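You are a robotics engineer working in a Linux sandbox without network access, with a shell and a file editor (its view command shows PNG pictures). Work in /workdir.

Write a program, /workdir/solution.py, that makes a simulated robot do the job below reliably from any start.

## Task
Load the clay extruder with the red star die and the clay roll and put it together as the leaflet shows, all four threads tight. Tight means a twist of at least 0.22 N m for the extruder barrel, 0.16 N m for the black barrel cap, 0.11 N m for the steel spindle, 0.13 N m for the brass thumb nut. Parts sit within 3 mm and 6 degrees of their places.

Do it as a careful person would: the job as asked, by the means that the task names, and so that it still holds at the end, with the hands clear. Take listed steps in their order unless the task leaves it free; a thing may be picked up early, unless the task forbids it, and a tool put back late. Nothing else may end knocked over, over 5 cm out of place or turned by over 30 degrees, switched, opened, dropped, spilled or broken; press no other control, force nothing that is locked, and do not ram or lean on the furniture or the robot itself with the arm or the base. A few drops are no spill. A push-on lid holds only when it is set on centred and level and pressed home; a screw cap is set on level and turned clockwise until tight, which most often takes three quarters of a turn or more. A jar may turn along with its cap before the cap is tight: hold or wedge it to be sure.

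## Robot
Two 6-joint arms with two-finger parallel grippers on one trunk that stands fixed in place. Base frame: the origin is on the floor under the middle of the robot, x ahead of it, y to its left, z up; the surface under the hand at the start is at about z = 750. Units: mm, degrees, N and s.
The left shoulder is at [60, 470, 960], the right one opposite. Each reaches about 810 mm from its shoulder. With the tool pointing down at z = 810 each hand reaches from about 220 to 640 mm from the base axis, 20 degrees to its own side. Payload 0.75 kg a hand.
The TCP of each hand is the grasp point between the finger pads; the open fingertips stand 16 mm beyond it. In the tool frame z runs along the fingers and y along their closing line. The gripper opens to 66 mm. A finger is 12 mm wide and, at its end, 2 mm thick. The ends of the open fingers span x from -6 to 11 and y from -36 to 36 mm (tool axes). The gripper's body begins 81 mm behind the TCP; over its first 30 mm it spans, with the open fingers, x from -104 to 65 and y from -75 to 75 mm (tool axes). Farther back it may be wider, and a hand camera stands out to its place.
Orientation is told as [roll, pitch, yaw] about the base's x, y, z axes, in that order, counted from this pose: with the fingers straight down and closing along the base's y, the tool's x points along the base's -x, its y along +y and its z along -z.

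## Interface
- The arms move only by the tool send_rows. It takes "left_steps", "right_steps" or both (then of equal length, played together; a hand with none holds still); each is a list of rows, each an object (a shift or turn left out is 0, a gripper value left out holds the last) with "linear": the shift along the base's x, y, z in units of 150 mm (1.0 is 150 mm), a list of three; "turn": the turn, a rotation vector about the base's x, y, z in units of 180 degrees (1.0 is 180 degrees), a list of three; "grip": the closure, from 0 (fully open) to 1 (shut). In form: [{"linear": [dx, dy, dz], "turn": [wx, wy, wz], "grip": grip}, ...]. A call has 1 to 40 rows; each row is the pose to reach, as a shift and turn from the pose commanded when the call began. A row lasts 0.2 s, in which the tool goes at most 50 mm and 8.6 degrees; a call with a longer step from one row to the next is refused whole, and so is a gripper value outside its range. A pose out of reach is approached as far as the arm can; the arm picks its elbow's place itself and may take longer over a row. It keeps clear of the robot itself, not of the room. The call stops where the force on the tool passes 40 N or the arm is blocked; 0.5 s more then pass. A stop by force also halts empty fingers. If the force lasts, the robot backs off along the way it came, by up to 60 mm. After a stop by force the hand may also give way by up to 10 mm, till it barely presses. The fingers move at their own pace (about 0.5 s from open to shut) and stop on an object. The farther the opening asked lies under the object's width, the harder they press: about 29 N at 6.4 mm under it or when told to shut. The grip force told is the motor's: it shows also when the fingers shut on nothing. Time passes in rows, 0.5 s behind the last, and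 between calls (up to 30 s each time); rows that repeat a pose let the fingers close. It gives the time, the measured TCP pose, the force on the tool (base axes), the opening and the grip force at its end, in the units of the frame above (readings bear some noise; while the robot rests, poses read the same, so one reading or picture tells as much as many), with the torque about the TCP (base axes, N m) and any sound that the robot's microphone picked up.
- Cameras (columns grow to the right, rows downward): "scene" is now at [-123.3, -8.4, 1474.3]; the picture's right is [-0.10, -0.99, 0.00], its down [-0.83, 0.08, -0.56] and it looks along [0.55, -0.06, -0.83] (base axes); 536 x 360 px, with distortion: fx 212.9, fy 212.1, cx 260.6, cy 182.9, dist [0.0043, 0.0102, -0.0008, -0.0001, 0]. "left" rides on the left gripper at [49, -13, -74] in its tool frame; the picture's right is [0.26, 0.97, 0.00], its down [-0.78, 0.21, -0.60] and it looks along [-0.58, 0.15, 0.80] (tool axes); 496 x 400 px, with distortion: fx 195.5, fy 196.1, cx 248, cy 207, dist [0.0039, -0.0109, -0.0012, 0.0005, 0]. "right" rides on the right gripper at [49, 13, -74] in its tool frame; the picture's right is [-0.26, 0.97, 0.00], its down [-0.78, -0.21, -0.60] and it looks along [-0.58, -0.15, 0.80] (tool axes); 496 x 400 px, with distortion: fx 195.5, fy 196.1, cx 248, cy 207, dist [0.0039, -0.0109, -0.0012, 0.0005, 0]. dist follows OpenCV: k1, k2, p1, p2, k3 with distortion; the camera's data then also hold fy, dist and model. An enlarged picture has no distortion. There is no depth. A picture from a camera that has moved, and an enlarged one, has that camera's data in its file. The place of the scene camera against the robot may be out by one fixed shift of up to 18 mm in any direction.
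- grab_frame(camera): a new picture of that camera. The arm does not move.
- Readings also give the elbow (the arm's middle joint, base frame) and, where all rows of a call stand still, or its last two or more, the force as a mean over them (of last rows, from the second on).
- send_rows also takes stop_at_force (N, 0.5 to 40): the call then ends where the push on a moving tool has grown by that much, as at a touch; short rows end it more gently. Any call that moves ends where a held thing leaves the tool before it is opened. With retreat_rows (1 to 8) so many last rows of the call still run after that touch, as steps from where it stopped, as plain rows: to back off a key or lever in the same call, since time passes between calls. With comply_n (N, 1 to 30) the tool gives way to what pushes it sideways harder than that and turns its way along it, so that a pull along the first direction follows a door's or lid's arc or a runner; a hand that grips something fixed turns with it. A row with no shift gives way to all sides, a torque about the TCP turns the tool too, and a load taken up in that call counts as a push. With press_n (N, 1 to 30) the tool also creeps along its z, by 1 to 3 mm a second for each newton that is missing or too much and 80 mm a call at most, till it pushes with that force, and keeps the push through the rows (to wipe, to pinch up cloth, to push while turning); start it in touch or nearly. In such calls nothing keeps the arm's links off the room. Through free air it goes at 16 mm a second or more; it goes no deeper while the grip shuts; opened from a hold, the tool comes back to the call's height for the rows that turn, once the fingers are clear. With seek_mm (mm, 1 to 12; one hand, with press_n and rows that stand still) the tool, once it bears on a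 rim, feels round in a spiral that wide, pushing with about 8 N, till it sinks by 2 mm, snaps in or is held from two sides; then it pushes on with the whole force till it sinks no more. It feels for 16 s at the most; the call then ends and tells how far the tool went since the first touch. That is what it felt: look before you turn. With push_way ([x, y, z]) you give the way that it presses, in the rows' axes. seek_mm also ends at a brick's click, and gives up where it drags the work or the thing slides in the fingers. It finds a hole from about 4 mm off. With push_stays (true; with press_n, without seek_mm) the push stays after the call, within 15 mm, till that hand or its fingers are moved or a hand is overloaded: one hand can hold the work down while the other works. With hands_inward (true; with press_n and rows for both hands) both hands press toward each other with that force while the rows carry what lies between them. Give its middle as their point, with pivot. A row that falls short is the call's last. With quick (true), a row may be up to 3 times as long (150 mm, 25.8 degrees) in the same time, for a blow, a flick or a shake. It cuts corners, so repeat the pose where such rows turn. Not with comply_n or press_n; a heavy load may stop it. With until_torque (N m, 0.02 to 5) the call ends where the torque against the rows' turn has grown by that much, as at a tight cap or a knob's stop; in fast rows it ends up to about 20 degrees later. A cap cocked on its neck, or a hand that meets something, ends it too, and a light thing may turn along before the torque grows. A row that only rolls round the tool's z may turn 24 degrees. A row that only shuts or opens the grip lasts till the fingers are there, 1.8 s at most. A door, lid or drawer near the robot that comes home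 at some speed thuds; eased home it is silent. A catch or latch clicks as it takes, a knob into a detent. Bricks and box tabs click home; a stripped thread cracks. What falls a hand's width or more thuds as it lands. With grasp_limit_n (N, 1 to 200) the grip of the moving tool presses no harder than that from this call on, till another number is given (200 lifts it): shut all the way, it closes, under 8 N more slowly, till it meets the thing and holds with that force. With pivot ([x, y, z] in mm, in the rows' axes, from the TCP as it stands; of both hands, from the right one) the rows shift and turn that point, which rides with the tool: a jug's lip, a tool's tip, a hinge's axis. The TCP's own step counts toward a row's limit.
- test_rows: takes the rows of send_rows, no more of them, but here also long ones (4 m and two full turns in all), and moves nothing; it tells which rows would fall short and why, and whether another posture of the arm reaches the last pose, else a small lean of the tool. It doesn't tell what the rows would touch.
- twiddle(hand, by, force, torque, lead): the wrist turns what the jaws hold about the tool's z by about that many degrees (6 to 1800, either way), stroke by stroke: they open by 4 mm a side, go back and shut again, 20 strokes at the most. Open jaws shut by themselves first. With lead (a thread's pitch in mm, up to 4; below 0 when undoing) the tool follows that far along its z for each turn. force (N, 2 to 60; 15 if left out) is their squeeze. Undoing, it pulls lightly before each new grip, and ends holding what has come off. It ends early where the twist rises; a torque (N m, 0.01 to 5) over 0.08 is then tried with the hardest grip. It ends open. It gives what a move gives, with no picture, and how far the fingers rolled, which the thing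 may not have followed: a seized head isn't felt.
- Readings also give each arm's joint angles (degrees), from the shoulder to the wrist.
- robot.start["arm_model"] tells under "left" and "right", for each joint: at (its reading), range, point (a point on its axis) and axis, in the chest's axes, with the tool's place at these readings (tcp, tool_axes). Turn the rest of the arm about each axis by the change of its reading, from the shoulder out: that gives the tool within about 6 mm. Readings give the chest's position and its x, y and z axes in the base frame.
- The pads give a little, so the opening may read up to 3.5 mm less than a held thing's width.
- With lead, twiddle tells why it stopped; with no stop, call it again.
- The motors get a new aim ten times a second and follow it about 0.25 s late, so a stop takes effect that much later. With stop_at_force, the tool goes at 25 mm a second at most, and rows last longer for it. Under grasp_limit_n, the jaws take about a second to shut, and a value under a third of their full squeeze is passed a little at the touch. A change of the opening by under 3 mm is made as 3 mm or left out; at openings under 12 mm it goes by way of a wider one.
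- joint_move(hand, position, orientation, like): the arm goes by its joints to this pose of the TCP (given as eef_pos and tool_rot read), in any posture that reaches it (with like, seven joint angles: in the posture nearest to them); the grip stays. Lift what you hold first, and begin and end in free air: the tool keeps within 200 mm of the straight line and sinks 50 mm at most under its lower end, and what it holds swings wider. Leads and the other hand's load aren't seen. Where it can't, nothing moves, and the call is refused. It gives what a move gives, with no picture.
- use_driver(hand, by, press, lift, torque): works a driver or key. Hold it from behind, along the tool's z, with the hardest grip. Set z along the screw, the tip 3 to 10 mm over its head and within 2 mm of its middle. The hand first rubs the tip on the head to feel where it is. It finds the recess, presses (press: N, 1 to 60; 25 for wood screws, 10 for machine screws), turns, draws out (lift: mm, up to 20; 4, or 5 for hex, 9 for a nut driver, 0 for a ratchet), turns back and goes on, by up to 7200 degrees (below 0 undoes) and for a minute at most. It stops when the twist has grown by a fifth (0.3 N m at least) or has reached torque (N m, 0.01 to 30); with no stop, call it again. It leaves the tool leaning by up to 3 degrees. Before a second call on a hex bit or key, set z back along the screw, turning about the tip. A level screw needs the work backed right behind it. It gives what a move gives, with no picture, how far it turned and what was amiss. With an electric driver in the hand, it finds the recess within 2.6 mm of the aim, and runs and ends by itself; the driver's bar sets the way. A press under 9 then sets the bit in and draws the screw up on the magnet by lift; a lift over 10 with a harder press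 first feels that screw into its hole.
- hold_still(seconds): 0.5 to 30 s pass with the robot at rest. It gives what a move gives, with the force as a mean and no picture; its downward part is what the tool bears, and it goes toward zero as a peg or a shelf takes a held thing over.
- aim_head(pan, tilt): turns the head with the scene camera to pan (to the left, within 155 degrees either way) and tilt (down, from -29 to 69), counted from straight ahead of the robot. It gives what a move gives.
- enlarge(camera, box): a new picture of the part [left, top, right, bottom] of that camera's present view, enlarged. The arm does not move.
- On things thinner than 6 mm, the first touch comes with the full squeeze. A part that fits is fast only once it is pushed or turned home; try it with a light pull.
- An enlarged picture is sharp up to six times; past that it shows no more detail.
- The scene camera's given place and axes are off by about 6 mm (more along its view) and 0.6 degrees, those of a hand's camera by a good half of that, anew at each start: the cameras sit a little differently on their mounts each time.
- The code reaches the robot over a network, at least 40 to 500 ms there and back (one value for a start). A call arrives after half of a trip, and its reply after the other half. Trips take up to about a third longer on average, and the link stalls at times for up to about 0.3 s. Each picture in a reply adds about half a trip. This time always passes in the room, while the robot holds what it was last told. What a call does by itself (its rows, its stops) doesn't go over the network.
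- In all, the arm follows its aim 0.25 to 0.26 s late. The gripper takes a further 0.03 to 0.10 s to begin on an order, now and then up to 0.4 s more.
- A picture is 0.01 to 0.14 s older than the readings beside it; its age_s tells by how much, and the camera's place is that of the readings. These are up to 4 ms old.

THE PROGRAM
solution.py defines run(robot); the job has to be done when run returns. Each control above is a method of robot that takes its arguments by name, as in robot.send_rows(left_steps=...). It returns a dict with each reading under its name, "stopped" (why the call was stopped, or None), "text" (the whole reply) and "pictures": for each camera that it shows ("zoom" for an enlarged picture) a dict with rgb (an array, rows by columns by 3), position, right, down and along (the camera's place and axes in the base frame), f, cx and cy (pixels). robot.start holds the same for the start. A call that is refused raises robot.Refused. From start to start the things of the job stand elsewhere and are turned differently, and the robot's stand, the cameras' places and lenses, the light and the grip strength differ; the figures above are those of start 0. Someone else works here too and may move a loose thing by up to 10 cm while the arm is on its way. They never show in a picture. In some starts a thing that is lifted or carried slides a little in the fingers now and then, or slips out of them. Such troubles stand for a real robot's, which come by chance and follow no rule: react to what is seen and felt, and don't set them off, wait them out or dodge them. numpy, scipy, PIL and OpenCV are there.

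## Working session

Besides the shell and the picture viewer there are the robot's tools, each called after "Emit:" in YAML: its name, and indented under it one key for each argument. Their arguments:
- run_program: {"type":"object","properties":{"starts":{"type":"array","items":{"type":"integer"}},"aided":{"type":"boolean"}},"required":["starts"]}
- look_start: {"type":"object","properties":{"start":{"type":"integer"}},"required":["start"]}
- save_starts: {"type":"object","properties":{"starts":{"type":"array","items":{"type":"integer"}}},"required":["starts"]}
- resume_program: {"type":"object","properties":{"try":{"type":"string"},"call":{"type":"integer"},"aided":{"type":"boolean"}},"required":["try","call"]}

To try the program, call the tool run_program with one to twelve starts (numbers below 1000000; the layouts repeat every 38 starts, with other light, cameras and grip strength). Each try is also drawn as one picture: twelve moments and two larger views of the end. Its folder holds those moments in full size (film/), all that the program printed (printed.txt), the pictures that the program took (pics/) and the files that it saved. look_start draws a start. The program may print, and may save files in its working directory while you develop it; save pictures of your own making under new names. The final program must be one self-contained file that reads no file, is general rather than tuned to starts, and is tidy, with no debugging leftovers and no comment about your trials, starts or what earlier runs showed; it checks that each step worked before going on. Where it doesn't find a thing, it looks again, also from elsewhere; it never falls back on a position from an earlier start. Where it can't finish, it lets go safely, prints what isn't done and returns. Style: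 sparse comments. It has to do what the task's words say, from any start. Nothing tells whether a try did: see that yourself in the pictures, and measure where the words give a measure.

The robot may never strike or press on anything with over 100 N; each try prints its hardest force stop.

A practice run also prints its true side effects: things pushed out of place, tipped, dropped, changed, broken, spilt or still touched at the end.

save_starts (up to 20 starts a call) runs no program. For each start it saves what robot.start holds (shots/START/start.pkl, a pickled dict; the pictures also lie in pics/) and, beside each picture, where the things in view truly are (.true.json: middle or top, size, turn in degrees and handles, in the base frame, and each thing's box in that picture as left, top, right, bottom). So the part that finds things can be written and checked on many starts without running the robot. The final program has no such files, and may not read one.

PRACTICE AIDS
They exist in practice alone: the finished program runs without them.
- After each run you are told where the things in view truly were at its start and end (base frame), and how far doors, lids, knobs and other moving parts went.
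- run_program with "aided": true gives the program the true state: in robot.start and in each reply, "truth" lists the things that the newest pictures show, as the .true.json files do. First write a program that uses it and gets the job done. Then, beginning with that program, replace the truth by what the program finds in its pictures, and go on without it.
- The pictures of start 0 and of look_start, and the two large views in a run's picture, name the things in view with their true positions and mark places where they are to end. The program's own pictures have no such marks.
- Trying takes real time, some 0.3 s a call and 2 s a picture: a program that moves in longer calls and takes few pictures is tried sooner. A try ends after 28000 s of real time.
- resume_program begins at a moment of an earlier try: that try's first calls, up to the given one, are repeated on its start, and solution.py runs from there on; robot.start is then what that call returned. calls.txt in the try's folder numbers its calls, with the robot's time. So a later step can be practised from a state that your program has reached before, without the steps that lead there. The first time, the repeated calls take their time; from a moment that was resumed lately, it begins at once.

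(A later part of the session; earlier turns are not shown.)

```bash
cd /workdir/dev; cat src/70_hands.py
```

```text
# ---------------------------------------------------------------- looking, reaching and gripping

RETREATS = ((20, 45, 0), (35, 30, 0), (45, 0, 0), (5, 50, 0), (25, 15, 0), (10, 20, 50), (5, 0, 70), (0, 30, 0), (15, 0, 0))
LIFTS = ((50, 0, 0), (45, 20, 0), (30, 0, 0), (25, 35, 0), (12, 0, 100))


def awkwardness(q):
    """What a posture costs; infinite where the arm cannot hold it."""
    with np.errstate(invalid="ignore", divide="ignore"):
        cost = (np.abs(q[..., 3]) / 120 + np.abs(q[..., 5]) / 240 + 25 / np.abs(q[..., 4]) + 20 / (q[..., 2] - 12)
                + 0.12 * np.maximum(38 - q[..., 2], 0) + 2 * ~within_limits(q, 9))
        return np.where(within_limits(q) & (np.abs(q[..., 4]) > 7) & (q[..., 2] > 17), cost, np.inf)


def nearest_turn(tools, T):
    return tools[np.einsum("nij,ij->n", tools[:, :3, :3], T[:3, :3]).argmax()]


def raised_by(tools, height, back=0.0):
    """Tool poses drawn back along the fingers and lifted within the plane between them."""
    closing = tools[..., :3, 1]
    moved = tools.copy()
    moved[..., :3, 3] += height * unit(UP - closing * closing[..., 2:]) - back * tools[..., :3, 2]
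    return moved


class Stance:
    """Tool poses that an arm can take one after the other, with the postures for them."""

    def __init__(self, arm, grip, cost, tools, joints):
        self.arm, self.grip, self.cost, self.tools, self.joints = arm, grip, cost, tools, joints


class Hands:
    """What both arms do with the things in the room."""

    def __init__(self, robot):
        self.link = Link(robot)
        self.head = Head(self.link)
        self.arms = Arm(self.link, "left"), Arm(self.link, "right")
        self.board = self.room = self.taken = self.perched = None
        self.built = []

    # ------------------------------------------------------------ getting ready

    def get_ready(self):
        retrying(self.start, (50, 56, 44, 50))

    def start(self, tilt):
        for arm in self.arms:
            if self.room is None:
                arm.swing(arm.home)
            else:
                self.park(arm)
        self.link.call("aim_head", pan=0, tilt=tilt)
        self.head.correction = np.eye(4)
        self.board = Board(self.head)
        self.room, self.built = Room(self.board.frame, self.arms), []
        self.survey(self.board.tiles)
        for arm in self.arms:
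            self.calibrate(arm)
            self.park(arm)

    def over_board(self, arm, reach, swing, z, tilt=0, lean=0, roll=0):
        """Takes the hand over the board if it can get there."""
        swing += (arm.side * -self.board.frame[1, 3]) / 12
        out = pose(shoulder(arm.side) * [1, 1, 0], (0, 0, -arm.side * swing))
        tool = out @ shift(reach, 0, z) @ spin(1, tilt) @ spin(0, arm.side * lean) @ TOOL_DOWN @ spin(2, arm.side * roll)
        q = np.clip(arm.postures(tool)[0], JOINT_LOW + 8, JOINT_HIGH - 8)
        free = np.isfinite(q).all() and self.room.arm_gaps(arm, q, arm.width, self.room.obstacles(arm))[0] > 14
        if free:
            self.go(arm, q)
            arm.rest()
        return free

    def calibrate(self, arm):
        """The hand's camera finds itself over the board from many postures."""
        arm.sightings = []
        for lookout in ((400, 35, 950, 0, 0, 0), (480, 50, 940, -25, 0, 70), (430, 25, 930, 10, 15, -80),
                        (500, 45, 960, 0, -15, 150), (620, 55, 940, -40, 0, -150), (520, 30, 920, -15, 25, 30),
                        (450, 55, 930, -10, -25, -40), (500, 45, 915, 0, 0, -130), (600, 50, 930, -40, -10, 110),
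                        (560, 45, 950, -55, 0, 175), (540, 35, 940, -35, 0, 0), (470, 45, 950, -20, 10, -10)):
            if self.over_board(arm, *lookout):
                found = self.board.locate(arm.wide(), len(arm.sightings) < 3)
                note("cal", arm.name, None if found is None else np.r_[turn_between(arm.camera_now(), found[0]), found[0][:3, 3] - arm.camera_now()[:3, 3]])
                if found is not None:
                    arm.learn(*found)
        if len(arm.sightings) < 5:
            raise Trouble(f"the {arm.name} camera cannot find itself over the board")

    # ------------------------------------------------------------ finding things

    def surveyor(self, tiles):
        view = top_view(tiles, self.board.frame)
        return Survey(self.room, view, self.board.colour(view))

    def move_assembly(self, change):
        for kind in self.built:
            self.room.places[kind] = change @ self.room.places[kind]

    def survey(self, tiles=None):
        """Finds the stand and the loose things with the scene camera."""
        if tiles is None:
            self.make_way(self.head)
            tiles = self.board.tiles_of(self.head)
        survey, places = self.surveyor(tiles), self.room.places
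        if not self.built:
            survey.find_leaflet()
            score, stand = survey.find(STAND)
            note("survey", STAND, score, stand)
            if score < 0.4:
                raise Trouble("the stand is not to be seen")
            places[STAND], self.built = stand, [STAND]
        else:
            survey.screens += [(kind.shape, places[kind]) for kind in self.built[1:]]
            score, stand = survey.judge(STAND, places[STAND])
            del survey.screens[len(self.room.fixed):]
            if score < 0.45:
                score, stand = survey.find(STAND)
            note("survey", STAND, score, stand)
            if score > 0.4:
                moved = inv(places[STAND]) @ stand
                self.move_assembly(places[STAND] @ shift(*moved[:2, 3]) @ spin(2, heading(moved[:, 0])) @ inv(places[STAND]))
        kept = {kind: T for kind, T in places.items() if kind in self.built or kind is self.perched}
        for kind, T in kept.items():
            survey.explain(kind.shape, T)
        self.room.places = {**kept, **survey.find_all([kind for kind in LOOSE if kind not in kept], 0.3)}
        return survey

    def seek(self, kind):
        """Looks for a thing all over the table and on the stand, at last through the hands' cameras."""
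        best = (0.0, None)
        for camera, swing in [(self.head, None)] + list(itertools.product(self.arms, (25, 55))):
            if best[0] > 0.6:
                break
            if swing is not None:
                self.make_way(camera)
                if not self.over_board(camera, 350, swing, 1010):
                    continue
            survey = self.surveyor(self.board.tiles_of(camera, wide=True))
            survey.screens.append((STAND.shape, self.room.places[STAND]))
            for shape, T in self.room.things([kind, STAND]):
                survey.explain(shape, T)
            best = max(best, survey.find(kind), key=first)
            note("seek", kind, best[0])
        if best[0] < 0.35:
            raise Trouble(f"the {kind.name} is nowhere to be seen")
        self.room.places[kind] = best[1]

    def screens(self, arm, but=(), tool=None):
        tool = arm.tool if tool is None else tool
        solids = finger_screens(tool, arm.width) + self.room.things(but)
        if arm.held is not None and arm.held.kind not in but:
            solids.append((arm.held.kind.shape, tool @ inv(arm.held.tool)))
        return solids

    def look(self, camera, kind, places, span, focus=None):
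        """An enlarged picture that takes in a thing, or a part of it, within span of these places."""
        points = np.concatenate([carry(T, kind.shape.corners if focus is None else focus) for T in places])
        points = np.concatenate([points + span * way for way in np.r_[np.eye(3), -np.eye(3)[:2]]])
        if camera is self.head:
            return Look(camera.close_up(points) or camera.wide(), self.room.things([kind]))
        camera.rest()
        view, screens = camera.close_up(points) or camera.wide(), self.screens(camera, [kind])
        if camera.held is not None and camera.held.kind is kind:
            return Look(view, screens, view.pose[:3, 2], camera.tool[:3, :3])
        return Look(view, screens)

    def viewpoint(self, arm, kind, focus, near):
        """Goes to a posture close to the given one from which the hand's camera sees that part of the thing."""
        T = self.room.places[kind]
        middle = carry(T, focus.mean(0))
        edges = kind.shape.edges[:, :3]
        edges = carry(T, edges[((edges >= focus.min(0)) & (edges <= focus.max(0))).all(1)][::3])
        facing = heading(arm.tool_at(near)[:3, 2] + 0.1 * unit(middle - shoulder(arm.side)))
        tools = []
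        for turn, down, aside, low, distance in itertools.product(
                (0, -25, 25), (25, 40, 55), (0, -30, 30), (0, 15, 28), (105, 140, 190)):
            sight = spin(2, facing + turn)[:3, :3] @ spin(1, down)[:3, 0]
            level = spin(2, facing + turn + aside) @ spin(1, down - low - 53) @ TOOL_DOWN
            tools.append(pose(middle - sight * distance - level[:3, :3] @ arm.mount[:3, 3]) @ level)
        tools = np.array(tools)
        q = arm.postures(tools)
        cost = awkwardness(q) + np.nan_to_num(np.abs(q - near) @ [2, 2, 2, 1, 1, 1]) / 100
        cost += norm(tools[:, :3, 3] - middle)[:, None] / 60
        solids, lens, best = self.room.obstacles(arm), copy.copy(arm.lens), (np.inf, None)
        for index in zip(*np.unravel_index(np.argsort(cost, axis=None), cost.shape)):
            if cost[index] >= best[0]:
                break
            tool = tools[index[0]]
            lens.pose = tool @ arm.mount
            if lens.margin(lens.project(middle)) < 45:
                continue
            total = cost[index] + 8 * (1 - in_sight(lens, edges, self.screens(arm, [kind], tool)).mean())
            if total < best[0] and self.room.arm_gaps(arm, q[index], arm.width, solids, arm.load())[0] > 8:
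                total += 0 if self.room.passable(arm, near, q[index], [near, q[index]], 10) else 4
                best = min(best, (total, q[index]), key=first)
        if best[1] is None:
            raise Trouble(f"no place from which to look at the {kind.name}")
        arm.trail.append(near)
        self.go(arm, best[1])

    def refit(self, look, kind, place):
        """(support, pose) of a thing thought to lie there; where it fits badly, other ways of lying are tried."""
        shape, middle = kind.shape, carry(place, kind.shape.middle)
        flat = self.room.over_edge(middle, shape.radius + 5) is None and kind is not self.perched
        tilt = 0.3 if flat and abs(place[2, 2]) > 0.99 else 5
        guesses = [nudged(place, turn=(0, 0, yaw), about=middle) for yaw in (0, -3, 3, -6, 6, -10, 10)]
        best = look.find(shape, guesses[:1] if kind.upright(place) else guesses, 12, (tilt, tilt, 4, 5, 5, 0.8 if flat else 3))
        if best[0] > 0.85 or kind is self.perched:
            return best
        guesses = kind.lyings(middle, kind.rests)
        guesses += self.room.tipped(guesses, middle, shape.radius + 5, (-9, 8, 16, 25, 35, 46))
        guesses = [shift(z=-self.room.clearance(shape, T)[0]) @ T for T in guesses]
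        support, seen = look.find(shape, guesses, 15, (5, 5, 5, 5, 5, 1 if flat else 2))
        return max(best, (support - 0.1, seen), key=first)

    def sight(self, arm, kind):
        """Finds a loose thing anew with the hand's camera; tells whether it is where it was thought to be."""
        place, middle, rival = self.room.places.pop(kind), kind.shape.middle, LOOKALIKES.get(kind)
        look = self.look(arm, kind, [place], 14)
        support, seen = self.refit(look, kind, place)
        if rival is not None and rival not in self.built:
            rival_support, rival_seen = self.refit(look, rival, place)
            if rival_support > max(support + 0.04, 0.6):
                if rival in self.room.places:
                    self.room.places[kind] = self.room.places[rival]
                self.room.places[rival] = rival_seen
                raise Trouble(f"that is the {rival.name}, not the {kind.name}")
        if support < 0.5:
            self.perched = None
            raise Trouble(f"the {kind.name} is not where it was")
        self.room.places[kind] = seen
        return norm(carry(seen, middle) - carry(place, middle)) < 8 and angle_between(seen[:3, 2], place[:3, 2]) < 5

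    # ------------------------------------------------------------ moving

    def stance(self, arm, grip, paths, solids, extra=0.0):
        """The best of these paths of tool poses, or None."""
        q = np.moveaxis(arm.postures(paths), 2, 1)
        cost = awkwardness(q).max(-1) + np.reshape(extra, (-1, 1))
        with np.errstate(invalid="ignore"):
            cost[~(np.abs(np.diff(q, axis=2)).max((2, 3)) < 55)] = np.inf
        best = None
        for index in zip(*np.unravel_index(np.argsort(cost, axis=None), cost.shape)):
            if cost[index] >= (np.inf if best is None else best.cost):
                break
            gap = self.room.arm_gaps(arm, q[index], grip.opening, solids).min()
            total = cost[index] + 0.5 * max(3 - gap, 0) + 3 * max(-gap, 0)
            if gap > (-6 if grip is arm.held else -3) and (best is None or total < best.cost):
                best = Stance(arm, grip, total, paths[index[0]], q[index])
        return best

    def go(self, arm, q):
        for stop in self.room.route(arm, q):
            arm.trail.append(arm.joints)
            arm.swing(stop)

    def park(self, arm):
        if not arm.parked:
            self.go(arm, arm.home)

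    def make_way(self, camera):
        for arm in self.arms:
            if arm is not camera:
                self.park(arm)

    def back_off(self, arm, moves):
        """Draws the hand away by the freest of a few straight moves, each (up, back, level back)."""
        solids, tool, ways = self.room.obstacles(arm), arm.tool, []
        for rank, (height, back, level) in enumerate(moves):
            goal = nudged(raised_by(tool, height, back), -level * unit(tool[:3, 2] * [1, 1, 0]))
            try:
                path = np.array(arm.line_path(goal, arm.joints, 8))
            except Trouble:
                continue
            gaps = self.room.arm_gaps(arm, path, arm.width, solids, arm.load())
            ways.append((rank / 2 - 2 * min(gaps.min(), 0) - 0.8 * min(gaps[-1], 12) + min(awkwardness(path).max(), 20) / 2, path))
        if ways:
            arm.follow(min(ways, key=first)[1])

    # ------------------------------------------------------------ taking and leaving

    def pickings(self, arm, grip, place):
        """How the arm can come to this grip on a thing at that place, or None."""
        kind = grip.kind
        tools = place @ kind.turns @ grip.tool
        paths = np.stack([raised_by(tools, 20, 40), raised_by(tools, 12), tools], 1)
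        solids = self.room.obstacles(arm, [kind], parked=True) + [(kind.shape, place)]
        return self.stance(arm, grip, paths, solids, angle_between(tools[:, :3, 2], -UP) / 60)

    def pick(self, stance):
        arm, grip, kind = stance.arm, stance.grip, stance.grip.kind
        self.make_way(arm)
        arm.grip(grip.opening)
        self.go(arm, stance.joints[0])
        if not self.sight(arm, kind):
            stance = self.pickings(arm, grip, self.room.places[kind])
            if stance is None:
                raise Trouble(f"the {kind.name} needs another grip")
            self.go(arm, stance.joints[0])
            self.sight(arm, kind)
        turns = spin(2, np.arange(0, 360, kind.period or 1))
        tool = nearest_turn(self.room.places[kind] @ turns @ grip.tool, stance.tools[-1])
        arm.line(raised_by(tool, 18))
        arm.settle(raised_by(tool, 12), 1.5)
        arm.line(raised_by(tool, 2), 5)
        arm.settle(tool, 1.2, upright=0.6)
        arm.grip(0, grasp_limit_n=kind.squeeze)
        note("shut", arm.width, arm.reading("gripper_force"))
        if not -6 < arm.width - grip.width < 2.5:
            raise Trouble(f"the fingers missed the {kind.name}")
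        arm.held, self.taken, self.perched = grip.measured(arm.tool, tool @ inv(grip.tool)), stance, None
        del self.room.places[kind]
        self.lift(arm)
        self.check_hold(arm)

    def lift(self, arm):
        self.back_off(arm, LIFTS)
        note("lift", arm.strain())
        if np.abs(arm.strain()[:3]).max() > 2.8:
            self.let_go(arm, arm.held.opening)
            raise Trouble("what the hand took does not come free")

    def measure_hold(self, arm):
        """Sees how the thing sits in the fingers; tells whether it could."""
        kind, best = arm.held.kind, (0.0, None)
        for angles, span, doubt in (((0, -4, 4, -9, 9), 5, 0.0), (range(-60, 61, 5), 14, 0.1)):
            if best[0] < 0.8:
                tool = arm.tool
                guesses = [nudged(arm.carried, turn=tool[:3, 1] * angle, about=tool[:3, 3]) for angle in angles]
                support, place = self.look(arm, kind, guesses, span).find(kind.shape, guesses, span, (2.5, 5, 2.5, 2.5, 1.2, 2.5))
                best = max(best, (support - doubt, arm.held.measured(arm.tool, place)), key=first)
        if best[0] > 0.52:
            arm.held = best[1]
        return best[0] > 0.52

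    def check_hold(self, arm):
        arm.rest()
        if not (arm.held.fits(arm.width) and self.measure_hold(arm)):
            raise Trouble(f"the {arm.held.kind.name} is not in the fingers as it should be")

    def let_go(self, arm, width):
        arm.relax()
        if arm.held is not None:
            self.room.places[arm.held.kind] = arm.carried
        arm.grip(width, grasp_limit_n=200)
        arm.held = None
        self.back_off(arm, RETREATS)

    def restings(self, kind):
        """(cost, pose) for the ways in which a thing can rest at free spots that are handy for both arms."""
        spots = carry(self.board.frame, plane_grid(BOARD_HALF - 35, 25.0, 12.0).reshape(-1, 3))
        room = self.room.gaps(spots[:, None], 0.0, self.room.fixed + self.room.things([kind]), 120.0) - kind.shape.radius
        reach = np.maximum(*(norm((spots - shoulder(arm.side))[:, :2]) for arm in self.arms))
        cost = np.where(room > 5, reach - 3 * np.minimum(room, 45), np.inf)
        for _ in range(7):
            if np.isfinite(cost).any():
                spot = spots[cost.argmin()]
                cost[norm(spots - spot) < 60] = np.inf
                for rank, rest in enumerate(kind.rests):
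                    for yaw in [0] if kind.upright(rest) else range(0, kind.period or 360, 30):
                        yield 2.0 * rank, pose(spot - [0, 0, 12], (0, 0, yaw)) @ rest

    def put_down(self, stance):
        arm = stance.arm
        self.go(arm, arm.posture_near(nudged(stance.tools[-1], (0, 0, 35)), stance.joints[-1]))
        self.measure_hold(arm)
        turns = spin(2, np.arange(0, 360, arm.held.kind.period or 1))
        tool = nearest_turn(stance.tools[-1] @ inv(stance.grip.tool) @ turns @ arm.held.tool, stance.tools[-1])
        arm.line(nudged(tool, (0, 0, 12)), 8)
        arm.settle(nudged(tool, (0, 0, 8)), 2.0)
        for depth in (1.5, 2.5, 4):
            arm.line(nudged(tool, (0, 0, -depth)), 3)
            if arm.tool[2, 3] < tool[2, 3] + 1:
                break
        self.let_go(arm, stance.grip.opening)

    def lay_aside(self, arm):
        self.lift(arm)
        ways = [(cost, self.pickings(arm, arm.held, place)) for cost, place in self.restings(arm.held.kind)]
        self.put_down(min([(cost + s.cost, s) for cost, s in ways if s], key=first, default=(0, self.taken))[1])

    def free_hands(self):
        """Puts down what is still held, unless it is stuck, and draws the hands back."""
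        for arm in self.arms:
            for _ in range(2):
                if arm.held is not None:
                    arm.rest()
                    if arm.width < 4:
                        arm.held = None
                    else:
                        with contextlib.suppress(Trouble):
                            self.lay_aside(arm)
            if arm.held is not None or not arm.parked:
                self.let_go(arm, min(arm.width + 16, Arm.OPEN))
                self.park(arm)
```

```bash
cd /workdir/dev; cat src/80_job.py
```

```text
# ---------------------------------------------------------------- the job

class Step:
    """Heights are those of the part's foot over the stand's: where it enters, is let go and ends."""

    def __init__(self, kind, host, focus, entry, rest, seat, turns=0, torque=0.0, twists=()):
        self.kind, self.host, self.focus = kind, host, block_corners(*focus)
        self.entry, self.rest, self.seat = entry, rest, seat
        self.turns, self.torque, self.twists = turns, torque, twists
        self.period = 90 if kind is HANDLE else kind.period


LEANS = (0, -15, 15, -28, -40, -52, -62, -75, -90)
STEPS = [Step(DIE, STAND, (-22, 22, -22, 22, 0, 19), 74, 66, 66),
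         Step(BARREL, DIE, (-20, 20, -20, 20, 65, 93), 84, 68, 62.2, 3, 0.22, grips(52, 13, 7, LEANS)),
         Step(CLAY, BARREL, (-15, 15, -15, 15, 50, 57), 154, 115, 84),
         Step(PISTON, BARREL, (-15, 15, -15, 15, 10, 25), 154, 141.5, 140),
         Step(CAP, BARREL, (-25, 25, -25, 25, 18, 41), 154, 149, 143, 3, 0.16, grips(48, 18, 9, LEANS)),
         Step(SPINDLE, CAP, (-16, 16, -16, 16, 36, 73), 183, 170.6, 164.6, 4, 0.11, grips(30, 43, 6, LEANS)),
         Step(HANDLE, SPINDLE, (-56, 56, -12, 12, 0, 13), 236.5, 213.5, 213.5),
         Step(NUT, SPINDLE, (-14, 14, -14, 14, 0, 14), 236.5, 231, 225, 6, 0.13, grips(27, 7.5, 5, LEANS)),
         Step(SLIDE, STAND, (-56, 56, -28, 28, 0, 17), 21, 12, 12)]
FOCUS = {STAND: block_corners(-35, 35, -30, 30, 55, 76), **{step.kind: step.focus for step in STEPS}}
RAILS = block_corners(-62, 62, -62, 62, 0, 22)
SLIDE_END = pose((0, -15, 0), (0, 0, 90))
SLIDE_WAYS = (((-80, 28), (-80, 8), (-45, 8), (-12, 8), (0, 0)), ((-98, 28), (-98, 15), (-45, 15), (7, 15), (0, 0)))


def groping(count, height):
    """Moves (x, y, z, twist) for a part caught at that height: a hop to the next spot of a spiral, and a rub there."""
    x, y = 1.05 * np.sqrt(count - 1) * np.array([np.cos(2.4 * count), np.sin(2.4 * count)])
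    hop = [(x, y, height + z, 0) for z in (4, 4, 2, 0, -2)] if count > 1 else []
    turns = np.linspace(0, 2 * np.pi, 17)[1:]
    sway = 2.5 * np.sqrt(np.abs(np.sin(turns / 2)))
    return hop + [(x + r * np.cos(1.5 * a), y + r * np.sin(1.5 * a), max(height - 4.5, -4), min(3 + count, 6) * np.sin(2 * a))
                  for r, a in zip(sway, turns)]


class Job(Hands):
    def __init__(self, robot):
        super().__init__(robot)
        self.square = self.to_turn = 0.0
        self.free_torques, self.tried = [], []

    def goal(self, kind, height):
        return self.room.places[STAND] @ shift(z=height) @ (SLIDE_END if kind is SLIDE else spin(2, self.square))

    def turned(self, tools, angle):
        centre = self.room.places[STAND][:3, 3]
        return pose(centre) @ spin(2, angle) @ pose(-centre) @ tools

    # ------------------------------------------------------------ planning

    def placings(self, arm, grip, step):
        """How the arm can bring a part in this grip to its place, or None."""
        solids = self.room.obstacles(arm, [step.kind], parked=True)
        places = self.goal(step.kind, step.rest) @ spin(2, np.arange(0, 360, step.period or 6))
        tools = places @ grip.tool
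        if step.kind is SLIDE:
            paths = np.array([[place @ shift(x, 0, z) @ grip.tool for x, z in way] for place, way in zip(places, SLIDE_WAYS)])
            return self.stance(arm, grip, np.concatenate([paths, raised_by(tools, 8, 30)[:, None]], 1), solids, (0, 5))
        paths = np.stack([shift(z=step.entry - step.rest + 18) @ tools, tools, raised_by(tools, 20, 40)], 1)
        twisting = awkwardness(arm.postures(self.turned(tools, -45))).min(-1) if step.turns else 0.0
        return self.stance(arm, grip, paths, solids, 0.5 * np.minimum(twisting, 4))

    def ways_to_pick(self, place, choices):
        """(cost, stance) for each of the choices (cost, arm, grip) that can take a thing there, best first."""
        ways = [(cost, self.pickings(arm, grip, place)) for cost, arm, grip in choices]
        return sorted([(cost + stance.cost, stance) for cost, stance in ways if stance], key=first)

    def plan(self, step):
        """How to take the part, and where to put it down first if it cannot go straight to its place."""
        kind, place = step.kind, self.room.places[step.kind]
        anyhow = [(grip.cost + self.tried.count((arm, grip)), arm, grip) for arm in self.arms for grip in kind.grips]
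        placings = [(cost, self.placings(arm, grip, step)) for cost, arm, grip in anyhow]
        finals = sorted([(cost + 2 * s.cost, s.arm, s.grip) for cost, s in placings if s], key=first)
        if not finals:
            raise Trouble(f"neither hand can put the {kind.name} in its place")
        best = min([(cost, stance, None) for cost, stance in self.ways_to_pick(place, finals)],
                   key=first, default=(np.inf, None, None))
        firsts = self.ways_to_pick(place, anyhow)[:8] if best[0] > finals[0][0] + 9 else []
        for extra, between in self.restings(kind) if firsts else ():
            downs = self.ways_to_pick(between, [(cost + extra + 4, s.arm, s.grip) for cost, s in firsts])
            if downs and downs[0][0] + finals[0][0] + 1 < best[0]:
                cost, down = downs[0]
                nexts = self.ways_to_pick(between, finals[:6])
                cost += nexts[0][0] if nexts else 60
                if cost < best[0]:
                    best = (cost, next(s for _, s in firsts if (s.arm, s.grip) == (down.arm, down.grip)), down)
        if best[1] is None:
            raise Trouble(f"neither hand can take the {kind.name}")
        note("plan", kind, best[0], finals[0][0], best[1].arm.name, best[1].grip.pitch, best[1].grip.tool[:3, 3], best[2] and best[2].tools[-1][:3, 3])
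        return best[1:]

    def strokes(self, step):
        """The arm and grip with the longest easy stroke: a stance whose poses run clockwise."""
        best = None
        for arm, grip in itertools.product(self.arms, step.twists):
            solids = self.room.obstacles(arm, [step.kind], parked=True)
            tools = self.goal(step.kind, step.seat) @ spin(2, -np.arange(0, 360, 5)) @ grip.tool
            high = shift(z=step.rest - step.seat) @ tools
            for q, upper, away in zip(*(arm.postures(T).swapaxes(0, 1) for T in (tools, high, raised_by(high, 20, 40)))):
                cost = np.maximum.reduce([awkwardness(q), awkwardness(upper), awkwardness(away)])
                cost[~(np.abs(np.roll(q, -1, 0) - q).max(1) < 14)] = np.inf
                good = np.isfinite(cost)
                if good.any():
                    cost[good] += np.where(self.room.arm_gaps(arm, q[good], grip.opening, solids) > 0.5, 0, np.inf)
                for count in (25, 19, 15, 11, 8, 6):
                    runs = (np.arange(72)[:, None] + np.arange(count)) % 72
                    total = cost[runs].max(1) + grip.cost / 2 + 45 / count + self.tried.count((arm, grip))
                    if total.min() < (np.inf if best is None else best.cost):
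                        run = runs[total.argmin()]
                        best = Stance(arm, grip, total.min(), tools[run], q[run])
        if best is None:
            raise Trouble(f"neither hand can turn the {step.kind.name}")
        note("strokes", best.arm.name, best.grip.pitch, best.cost, 5 * len(best.tools) - 5, best.joints[0], best.joints[-1])
        return best

    # ------------------------------------------------------------ looking at the assembly

    def find_axis(self, arm, kind, near):
        """Looks at a part of the assembly and moves the whole to where that is seen."""
        self.viewpoint(arm, kind, FOCUS[kind], near)
        place, middle = self.room.places[kind], FOCUS[kind].mean(0)
        support, seen = self.look(arm, kind, [place], 7, FOCUS[kind]).find(kind.shape, [place], 7, (0.2, 0.2, 2, 4, 4, 0.5))
        if support < 0.45:
            raise Trouble(f"the {kind.name} is not where it should be")
        self.move_assembly(shift(*(carry(seen, middle) - carry(place, middle))[:2]))

    def find_rails(self, arm, near):
        """Fits the stand's foot, and makes sure at which end of the rails the stop is."""
        self.viewpoint(arm, STAND, RAILS, near)
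        stand = self.room.places[STAND]
        look = self.look(arm, STAND, [stand], 9, RAILS)
        support, seen = look.find(STAND.shape, [stand @ spin(2, yaw) for yaw in (0, -2, 2, -4, 4)], 7, (0.2, 0.2, 3, 4, 4, 0.5))
        if support < 0.45:
            raise Trouble("the stand's rails are not to be seen")
        self.move_assembly(seen @ inv(stand))
        ahead, behind = (look.fit(STOP, seen @ spin(2, turn), (0.1, 0.1, 0.2, 0.5, 0.5, 0.3), (1.5, 0.8, 0.4))[0] or 0.55
                         for turn in (0, 180))
        note("stop", ahead, behind)
        if behind > ahead + 0.1:
            self.room.places[STAND] = seen @ spin(2, 180)
            raise Trouble("the stand faces the other way")

    def find_square(self, arm):
        """Sees how the spindle's square is turned."""
        look = self.look(arm, SPINDLE, [self.room.places[SPINDLE]], 2, SQUARE.corners)
        _, place = look.fit(SPINDLE.shape, self.room.places[SPINDLE], (0.2, 0.2, 0.2, 1, 1, 1), (1.5, 0.8, 0.45))
        support, seen = max((look.fit(SQUARE, place @ spin(2, yaw), (0.1, 0.1, 8, 0.6, 0.6, 0.6), (1, 0.6, 0.4, 0.25, 0.25))
                             for yaw in range(0, 90, 6)), key=first)
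        note("square", support, wrap(heading((inv(self.goal(SPINDLE, 0)) @ seen)[:3, 0]), 90), heading(seen[:3, 0]), truth(self, SPINDLE))
        if support > 0.6:
            self.square += wrap(heading((inv(self.goal(SPINDLE, 0)) @ seen)[:3, 0]), 90)

    def seen_in_place(self, step):
        """(support, pose) of a part on the assembly by the scene camera; clay and piston are told by their colour."""
        kind, goal = step.kind, self.goal(step.kind, step.seat)
        if step.kind in (CLAY, PISTON):
            view = self.look(self.head, BARREL, [self.room.places[BARREL]], 0).view
            _, red, yellow = tones(view.sample(view.project(carry(self.room.places[BARREL], plane_grid((9, 9), 1.0, 92.0)))))
            note("mouth", np.percentile(red, [10, 50, 90]), np.percentile(yellow, [10, 50, 90]))
            return np.mean((red > 0.25) & (red > yellow) if kind is CLAY else (yellow > 0.25) & (yellow > red)), goal
        if kind is SLIDE:
            guesses = [goal @ spin(2, yaw) for yaw in (0, -3, 3)]
            return self.look(self.head, kind, guesses, 20).find(kind.shape, guesses, 15, (0.5, 0.5, 3, 4, 4, 0.5))
        goal = self.room.places[kind] if kind in self.built else goal
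        turns = range(0, kind.period or 1, 5)
        guesses = [goal @ pose((0, 0, z), (0, 0, yaw)) for z in (0, -2, 2, 4, 6, 8, 10, 12) for yaw in turns]
        return self.look(self.head, kind, guesses, 5).find(kind.shape, guesses, 1.5, (0.5, 0.5, 3, 0.7, 0.7, 2))

    def check_not_fallen(self, kind, survey):
        """Searches the board for a part that should be in its place; one found there is loose again."""
        score, place = survey.find(kind)
        note("fallen?", kind, score)
        if score > 0.6:
            self.built.remove(kind)
            self.room.places[kind] = place
            raise Trouble(f"the {kind.name} did not stay in its place")

    def inspect(self, step):
        """Checks that a part which the hand has left is in its place."""
        kind, survey = step.kind, self.survey()
        support, seen = self.seen_in_place(step)
        off = (inv(self.goal(kind, step.seat)) @ seen)[:3, 3]
        note("inspect", kind, support, off, truth(self, kind))
        if support < 0.55:
            self.check_not_fallen(kind, survey)
            print(f"The {kind.name} was put in, but can be made out neither in its place nor anywhere else.")
        elif kind is HANDLE and off[2] > 6.5 or kind is SLIDE and norm(off) > 2.6:
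            self.built.remove(kind)
            self.room.places[kind], self.perched = seen, kind
            raise Trouble(f"the {kind.name} is not seated")

    def take_stock(self, step):
        """After a mishap the part may have fallen off its place, or into it."""
        kind, survey = step.kind, self.survey()
        if kind in self.built:
            self.check_not_fallen(kind, survey)
        elif kind is not self.perched and survey.scores.get(kind, 0.0) < 0.6:
            support, seen = self.seen_in_place(step)
            note("in place?", kind, support)
            if support > 0.7:
                self.count_in(step, seen if kind is HANDLE else self.goal(kind, step.seat))

    def count_in(self, step, place):
        self.built.append(step.kind)
        self.room.places[step.kind] = place @ shift(z=step.seat - (inv(self.room.places[STAND]) @ place)[2, 3])
        self.to_turn, self.free_torques = 360.0 * step.turns, []

    # ------------------------------------------------------------ putting in

    def placing(self, arm, grip, step):
        stance = self.placings(arm, grip, step)
        if stance is None:
            raise Trouble(f"the {step.kind.name} cannot be put in place as it is held")
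        return stance

    def fetch(self, step):
        """Takes the part in a grip in which it can go in, by way of the board if need be; gives the arm."""
        kind = step.kind
        for _ in range(4):
            score = self.survey().scores.get(kind, 0.0)
            if kind is not self.perched and score < (0.55 if len(self.tried) > 1 else 0.3):
                self.seek(kind)
            taking, down = self.plan(step)
            self.tried.append((taking.arm, taking.grip))
            if down is None and kind is SLIDE:
                self.make_way(taking.arm)
                self.find_rails(taking.arm, self.placing(taking.arm, taking.grip, step).joints[0])
            self.pick(taking)
            if down is None:
                return taking.arm
            self.put_down(down)
        raise Trouble(f"no good grip on the {kind.name} was found")

    def bring(self, arm, step):
        """Takes the held part to just before its place; gives the tool's poses on the way in."""
        if step.kind is not SLIDE:
            self.find_axis(arm, step.host, self.placing(arm, arm.held, step).joints[0])
        if step.kind is HANDLE:
            self.find_square(arm)
        stance = self.placing(arm, arm.held, step)
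        note("placing", stance.cost, stance.joints[1])
        self.go(arm, stance.joints[0])
        self.check_hold(arm)
        return stance.tools[:-1] @ inv(stance.grip.tool) @ arm.held.tool

    def insert(self, arm, tool, depth):
        """Lowers the held part by `depth` to the tool's pose and works it in where it catches; gives that pose as felt."""
        foot = inv(arm.held.tool)[:3, 3]

        def off():
            return carry(arm.tool, foot) - carry(tool, foot)

        for above, stride in ((8, 6), (4, 3)):
            if off()[2] > depth + above + 1:
                arm.line(nudged(tool, (0, 0, depth + above)), stride)
        arm.settle(nudged(tool, (0, 0, depth + 2.5)), 0.9, foot)
        note("over", off(), turn_between(tool, arm.tool))
        catches, lowest = 0, off()[2]
        inside = 4 if arm.held.kind is HANDLE else max(depth - 5, 4)
        while lowest > 1.2 and catches < (2 if lowest < 2.5 else 4 if lowest < inside else 14):
            if catches:
                moves = groping(catches, lowest)
            else:
                moves = [(0, 0, z, 0) for z in np.linspace(lowest, max(lowest - 7, -3), 4)[1:]]
            poses = [nudged(tool, move[:3], move[3] * UP, carry(tool, foot)) for move in moves]
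            arm.follow([arm.line_path(T, arm.joints, 99)[-1] for T in poses])
            note("down", catches, off(), turn_between(tool, arm.tool), arm.reading("force"))
            if off()[2] > max(lowest - 1.5, 1.2):
                catches += 1
                continue
            lowest = off()[2]
            if catches:
                tool = nudged(tool, off() * [0.8, 0.8, 0], turn_between(tool, arm.tool) * UP, carry(tool, foot))
            catches = 0
        return tool

    def push_slide(self, arm, way):
        """Takes the slide in just over the rails, sets it down short of the stop and pushes till it goes no farther."""
        onward, foot = self.room.places[STAND][:3, 1], inv(arm.held.tool)[:3, 3]
        for T in way[1:3]:
            arm.line(T, 7)
            arm.settle(T, 1.8, foot, 0.5)
        arm.line(way[3], 8)
        lift = way[3][2, 3] - way[4][2, 3]
        tool = self.insert(arm, nudged(way[3], -lift * UP), lift - 3.5)
        aside, reached = np.cross(onward, UP), 0.0
        for pushed in range(0, 30, 4):
            wiggle = [nudged(tool, (pushed + 4 * share) * onward + 1.5 * np.sin(2 * np.pi * share) * aside - 2 * UP)
                      for share in np.linspace(0, 1, 9)[1:]]
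            arm.follow([arm.line_path(T, arm.joints, 99)[-1] for T in wiggle + wiggle[-1:]])
            before, reached = reached, (arm.tool - tool)[:3, 3] @ onward
            note("slide", pushed + 4, reached, (inv(self.room.places[STAND]) @ arm.carried)[:3, 3], arm.reading("force"), truth(self, SLIDE))
            if reached < min(before + 1.5, pushed - 0.5):
                break
        return way[-1]

    def is_in(self, arm, step, goal):
        """Whether the part in the fingers has gone far enough to be let go."""
        self.measure_hold(arm)
        off = inv(goal) @ arm.carried
        tilt = angle_between(off[:3, 2], UP)
        note("rest", off[:3, 3], tilt, truth(self, step.kind))
        if step.kind is SLIDE and (tilt > 5 or abs(off[0, 3]) > 10):
            return False
        return off[2, 3] < np.clip(0.4 * (step.entry - step.rest), 3.5, 6) and tilt < 11 and arm.held.fits(arm.width)

    def put_in(self, arm, step):
        kind = step.kind
        for _ in range(3):
            way = self.bring(arm, step)
            tool = self.push_slide(arm, way) if kind is SLIDE else self.insert(arm, way[-1], step.entry - step.rest)
            goal = tool @ inv(arm.held.tool)
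            arm.relax()
            if self.is_in(arm, step, goal):
                break
            for T in way[-2::-1]:
                arm.line(T, 8)
        else:
            raise Trouble(f"the {kind.name} does not go in")
        width, arm.held = arm.width + 9 if kind is PISTON else arm.held.opening, None
        self.count_in(step, goal)
        if step.turns:
            self.room.places[kind] = goal
            self.start_thread(arm)
        self.let_go(arm, width)

    # ------------------------------------------------------------ screwing

    def swing_path(self, arm, q, tool, start, end):
        """Postures for the tool turned about the assembly's axis, as far as the arm can follow."""
        path = []
        for T in self.turned(tool, np.linspace(start, end, int(abs(end - start) / 7.6) + 2)[1:]):
            last, q = q, arm.posture_near(T, q)
            if not (np.isfinite(awkwardness(q)) and np.abs(q - last).max() < 30):
                break
            path.append(q)
        return path or [arm.joints]

    def start_thread(self, arm):
        """Turns the part a little in the grip that brought it, as far as there is room."""
        before = arm.tool
        path = [arm.joints] + self.swing_path(arm, arm.joints, shift(z=-2) @ before, 0, -75)
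        gaps = self.room.arm_gaps(arm, path, arm.width + 16, self.room.obstacles(arm, self.built))
        arm.follow(path[:np.r_[gaps < min(gaps[0] - 1, 4), True].argmax()])
        self.to_turn += turn_between(before, arm.tool)[2]

    def thread_height(self, step):
        return step.seat + (step.rest - step.seat) * max(self.to_turn, 0) / (360 * step.turns)

    def screw(self, step):
        """Long strokes while the thread is known to run free, then short steps till the twist is felt."""
        kind, stance = step.kind, self.strokes(step)
        arm, grip, span = stance.arm, stance.grip, 5.0 * (len(stance.tools) - 1)
        self.tried.append((arm, grip))
        self.make_way(arm)
        arm.grip(grip.opening)
        start = inv(self.goal(kind, step.seat)) @ stance.tools[0]
        self.room.places[kind] = self.goal(kind, self.thread_height(step))
        self.find_axis(arm, kind, stance.joints[0])
        tool = self.room.places[kind] @ start
        self.go(arm, arm.line_path(raised_by(tool, 20, 40), stance.joints[0], 99)[-1])
        arm.line(raised_by(tool, 3, 3), 8)
        arm.settle(tool, 2.0, upright=0.6)
        angle, lift, felt = 0.0, 0.0, [0.0, 0.0]
        while self.to_turn > -25 or not self.tight(step, felt):
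            if self.to_turn < -500:
                self.to_turn = 0.0
                raise Trouble(f"the {kind.name} does not get tight")
            turn = min(self.to_turn - 20, span) if self.to_turn > 40 and felt[-1] < step.torque else 10.0
            path = []
            if angle == 0 or angle + turn > span:
                tool = self.goal(kind, self.thread_height(step) + lift) @ start
                path = self.swing_path(arm, arm.joints, tool, -angle, 0)
                path, angle = [grip.opening] + path + path[-1:] + [0], 0.0
            turning = self.swing_path(arm, path[-2] if path else arm.joints, shift(z=-1.5) @ tool, -angle, -angle - turn)
            arm.follow(path + turning + 2 * turning[-1:])
            if not grip.fits(arm.width):
                raise Trouble(f"the {kind.name} is not between the fingers")
            angle, self.to_turn = angle + turn, self.to_turn - turn
            if path:
                lift = np.clip(lift - 0.4 * (arm.tool - self.goal(kind, self.thread_height(step)) @ start)[2, 3], -5, 5)
            torque = arm.reading("ft_torque")[2]
            felt.append(torque - np.median(self.free_torques) if len(self.free_torques) > 2 else 0.0)
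            if felt[-1] < 0.4 * step.torque + 0.03:
                self.free_torques.append(torque)
            note("stroke", self.to_turn, arm.width, torque, felt[-1], (arm.tool - self.turned(self.goal(kind, self.thread_height(step)) @ start, -angle))[:3, 3], truth(self, kind, arm.name) if self.to_turn < 25 else "")
        arm.grip(grip.opening)
        self.let_go(arm, grip.opening)
        self.to_turn, self.room.places[kind] = 0.0, self.goal(kind, step.seat)
        if kind is SPINDLE:
            self.find_axis(arm, kind, arm.joints)
            self.find_square(arm)

    @staticmethod
    def tight(step, felt):
        """Whether the last torques, less the arm's own friction, show a tight thread."""
        needed = step.torque
        return (felt[-1] > 2 * needed + 0.15 or (len(felt) > 5 and np.mean(felt[-4:]) > needed + 0.04)
                or (len(felt) > 12 and np.mean(felt[-10:]) > 0.6 * needed and max(felt[-10:]) > needed + 0.03))

    def finish(self, step):
        """Does a step, anew after each mishap."""
        def attempt(again):
            if again:
                self.free_hands()
                self.take_stock(step)
            if step.kind not in self.built:
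                self.put_in(self.fetch(step), step)
            if step.turns:
                self.screw(step)
            self.inspect(step)

        self.tried = []
        retrying(attempt, range(9))


def run(robot):
    job, to_do = Job(robot), list(STEPS)
    try:
        job.get_ready()
        while to_do:
            job.finish(to_do[0])
            del to_do[0]
        print("The extruder is loaded and put together.")
    except Trouble as trouble:
        print(f"Stopped, because {trouble}. Not done: {', '.join(step.kind.name for step in to_do)}.")
    if job.room is not None:
        with contextlib.suppress(Trouble):
            retrying(lambda _: job.free_hands(), range(3))
```

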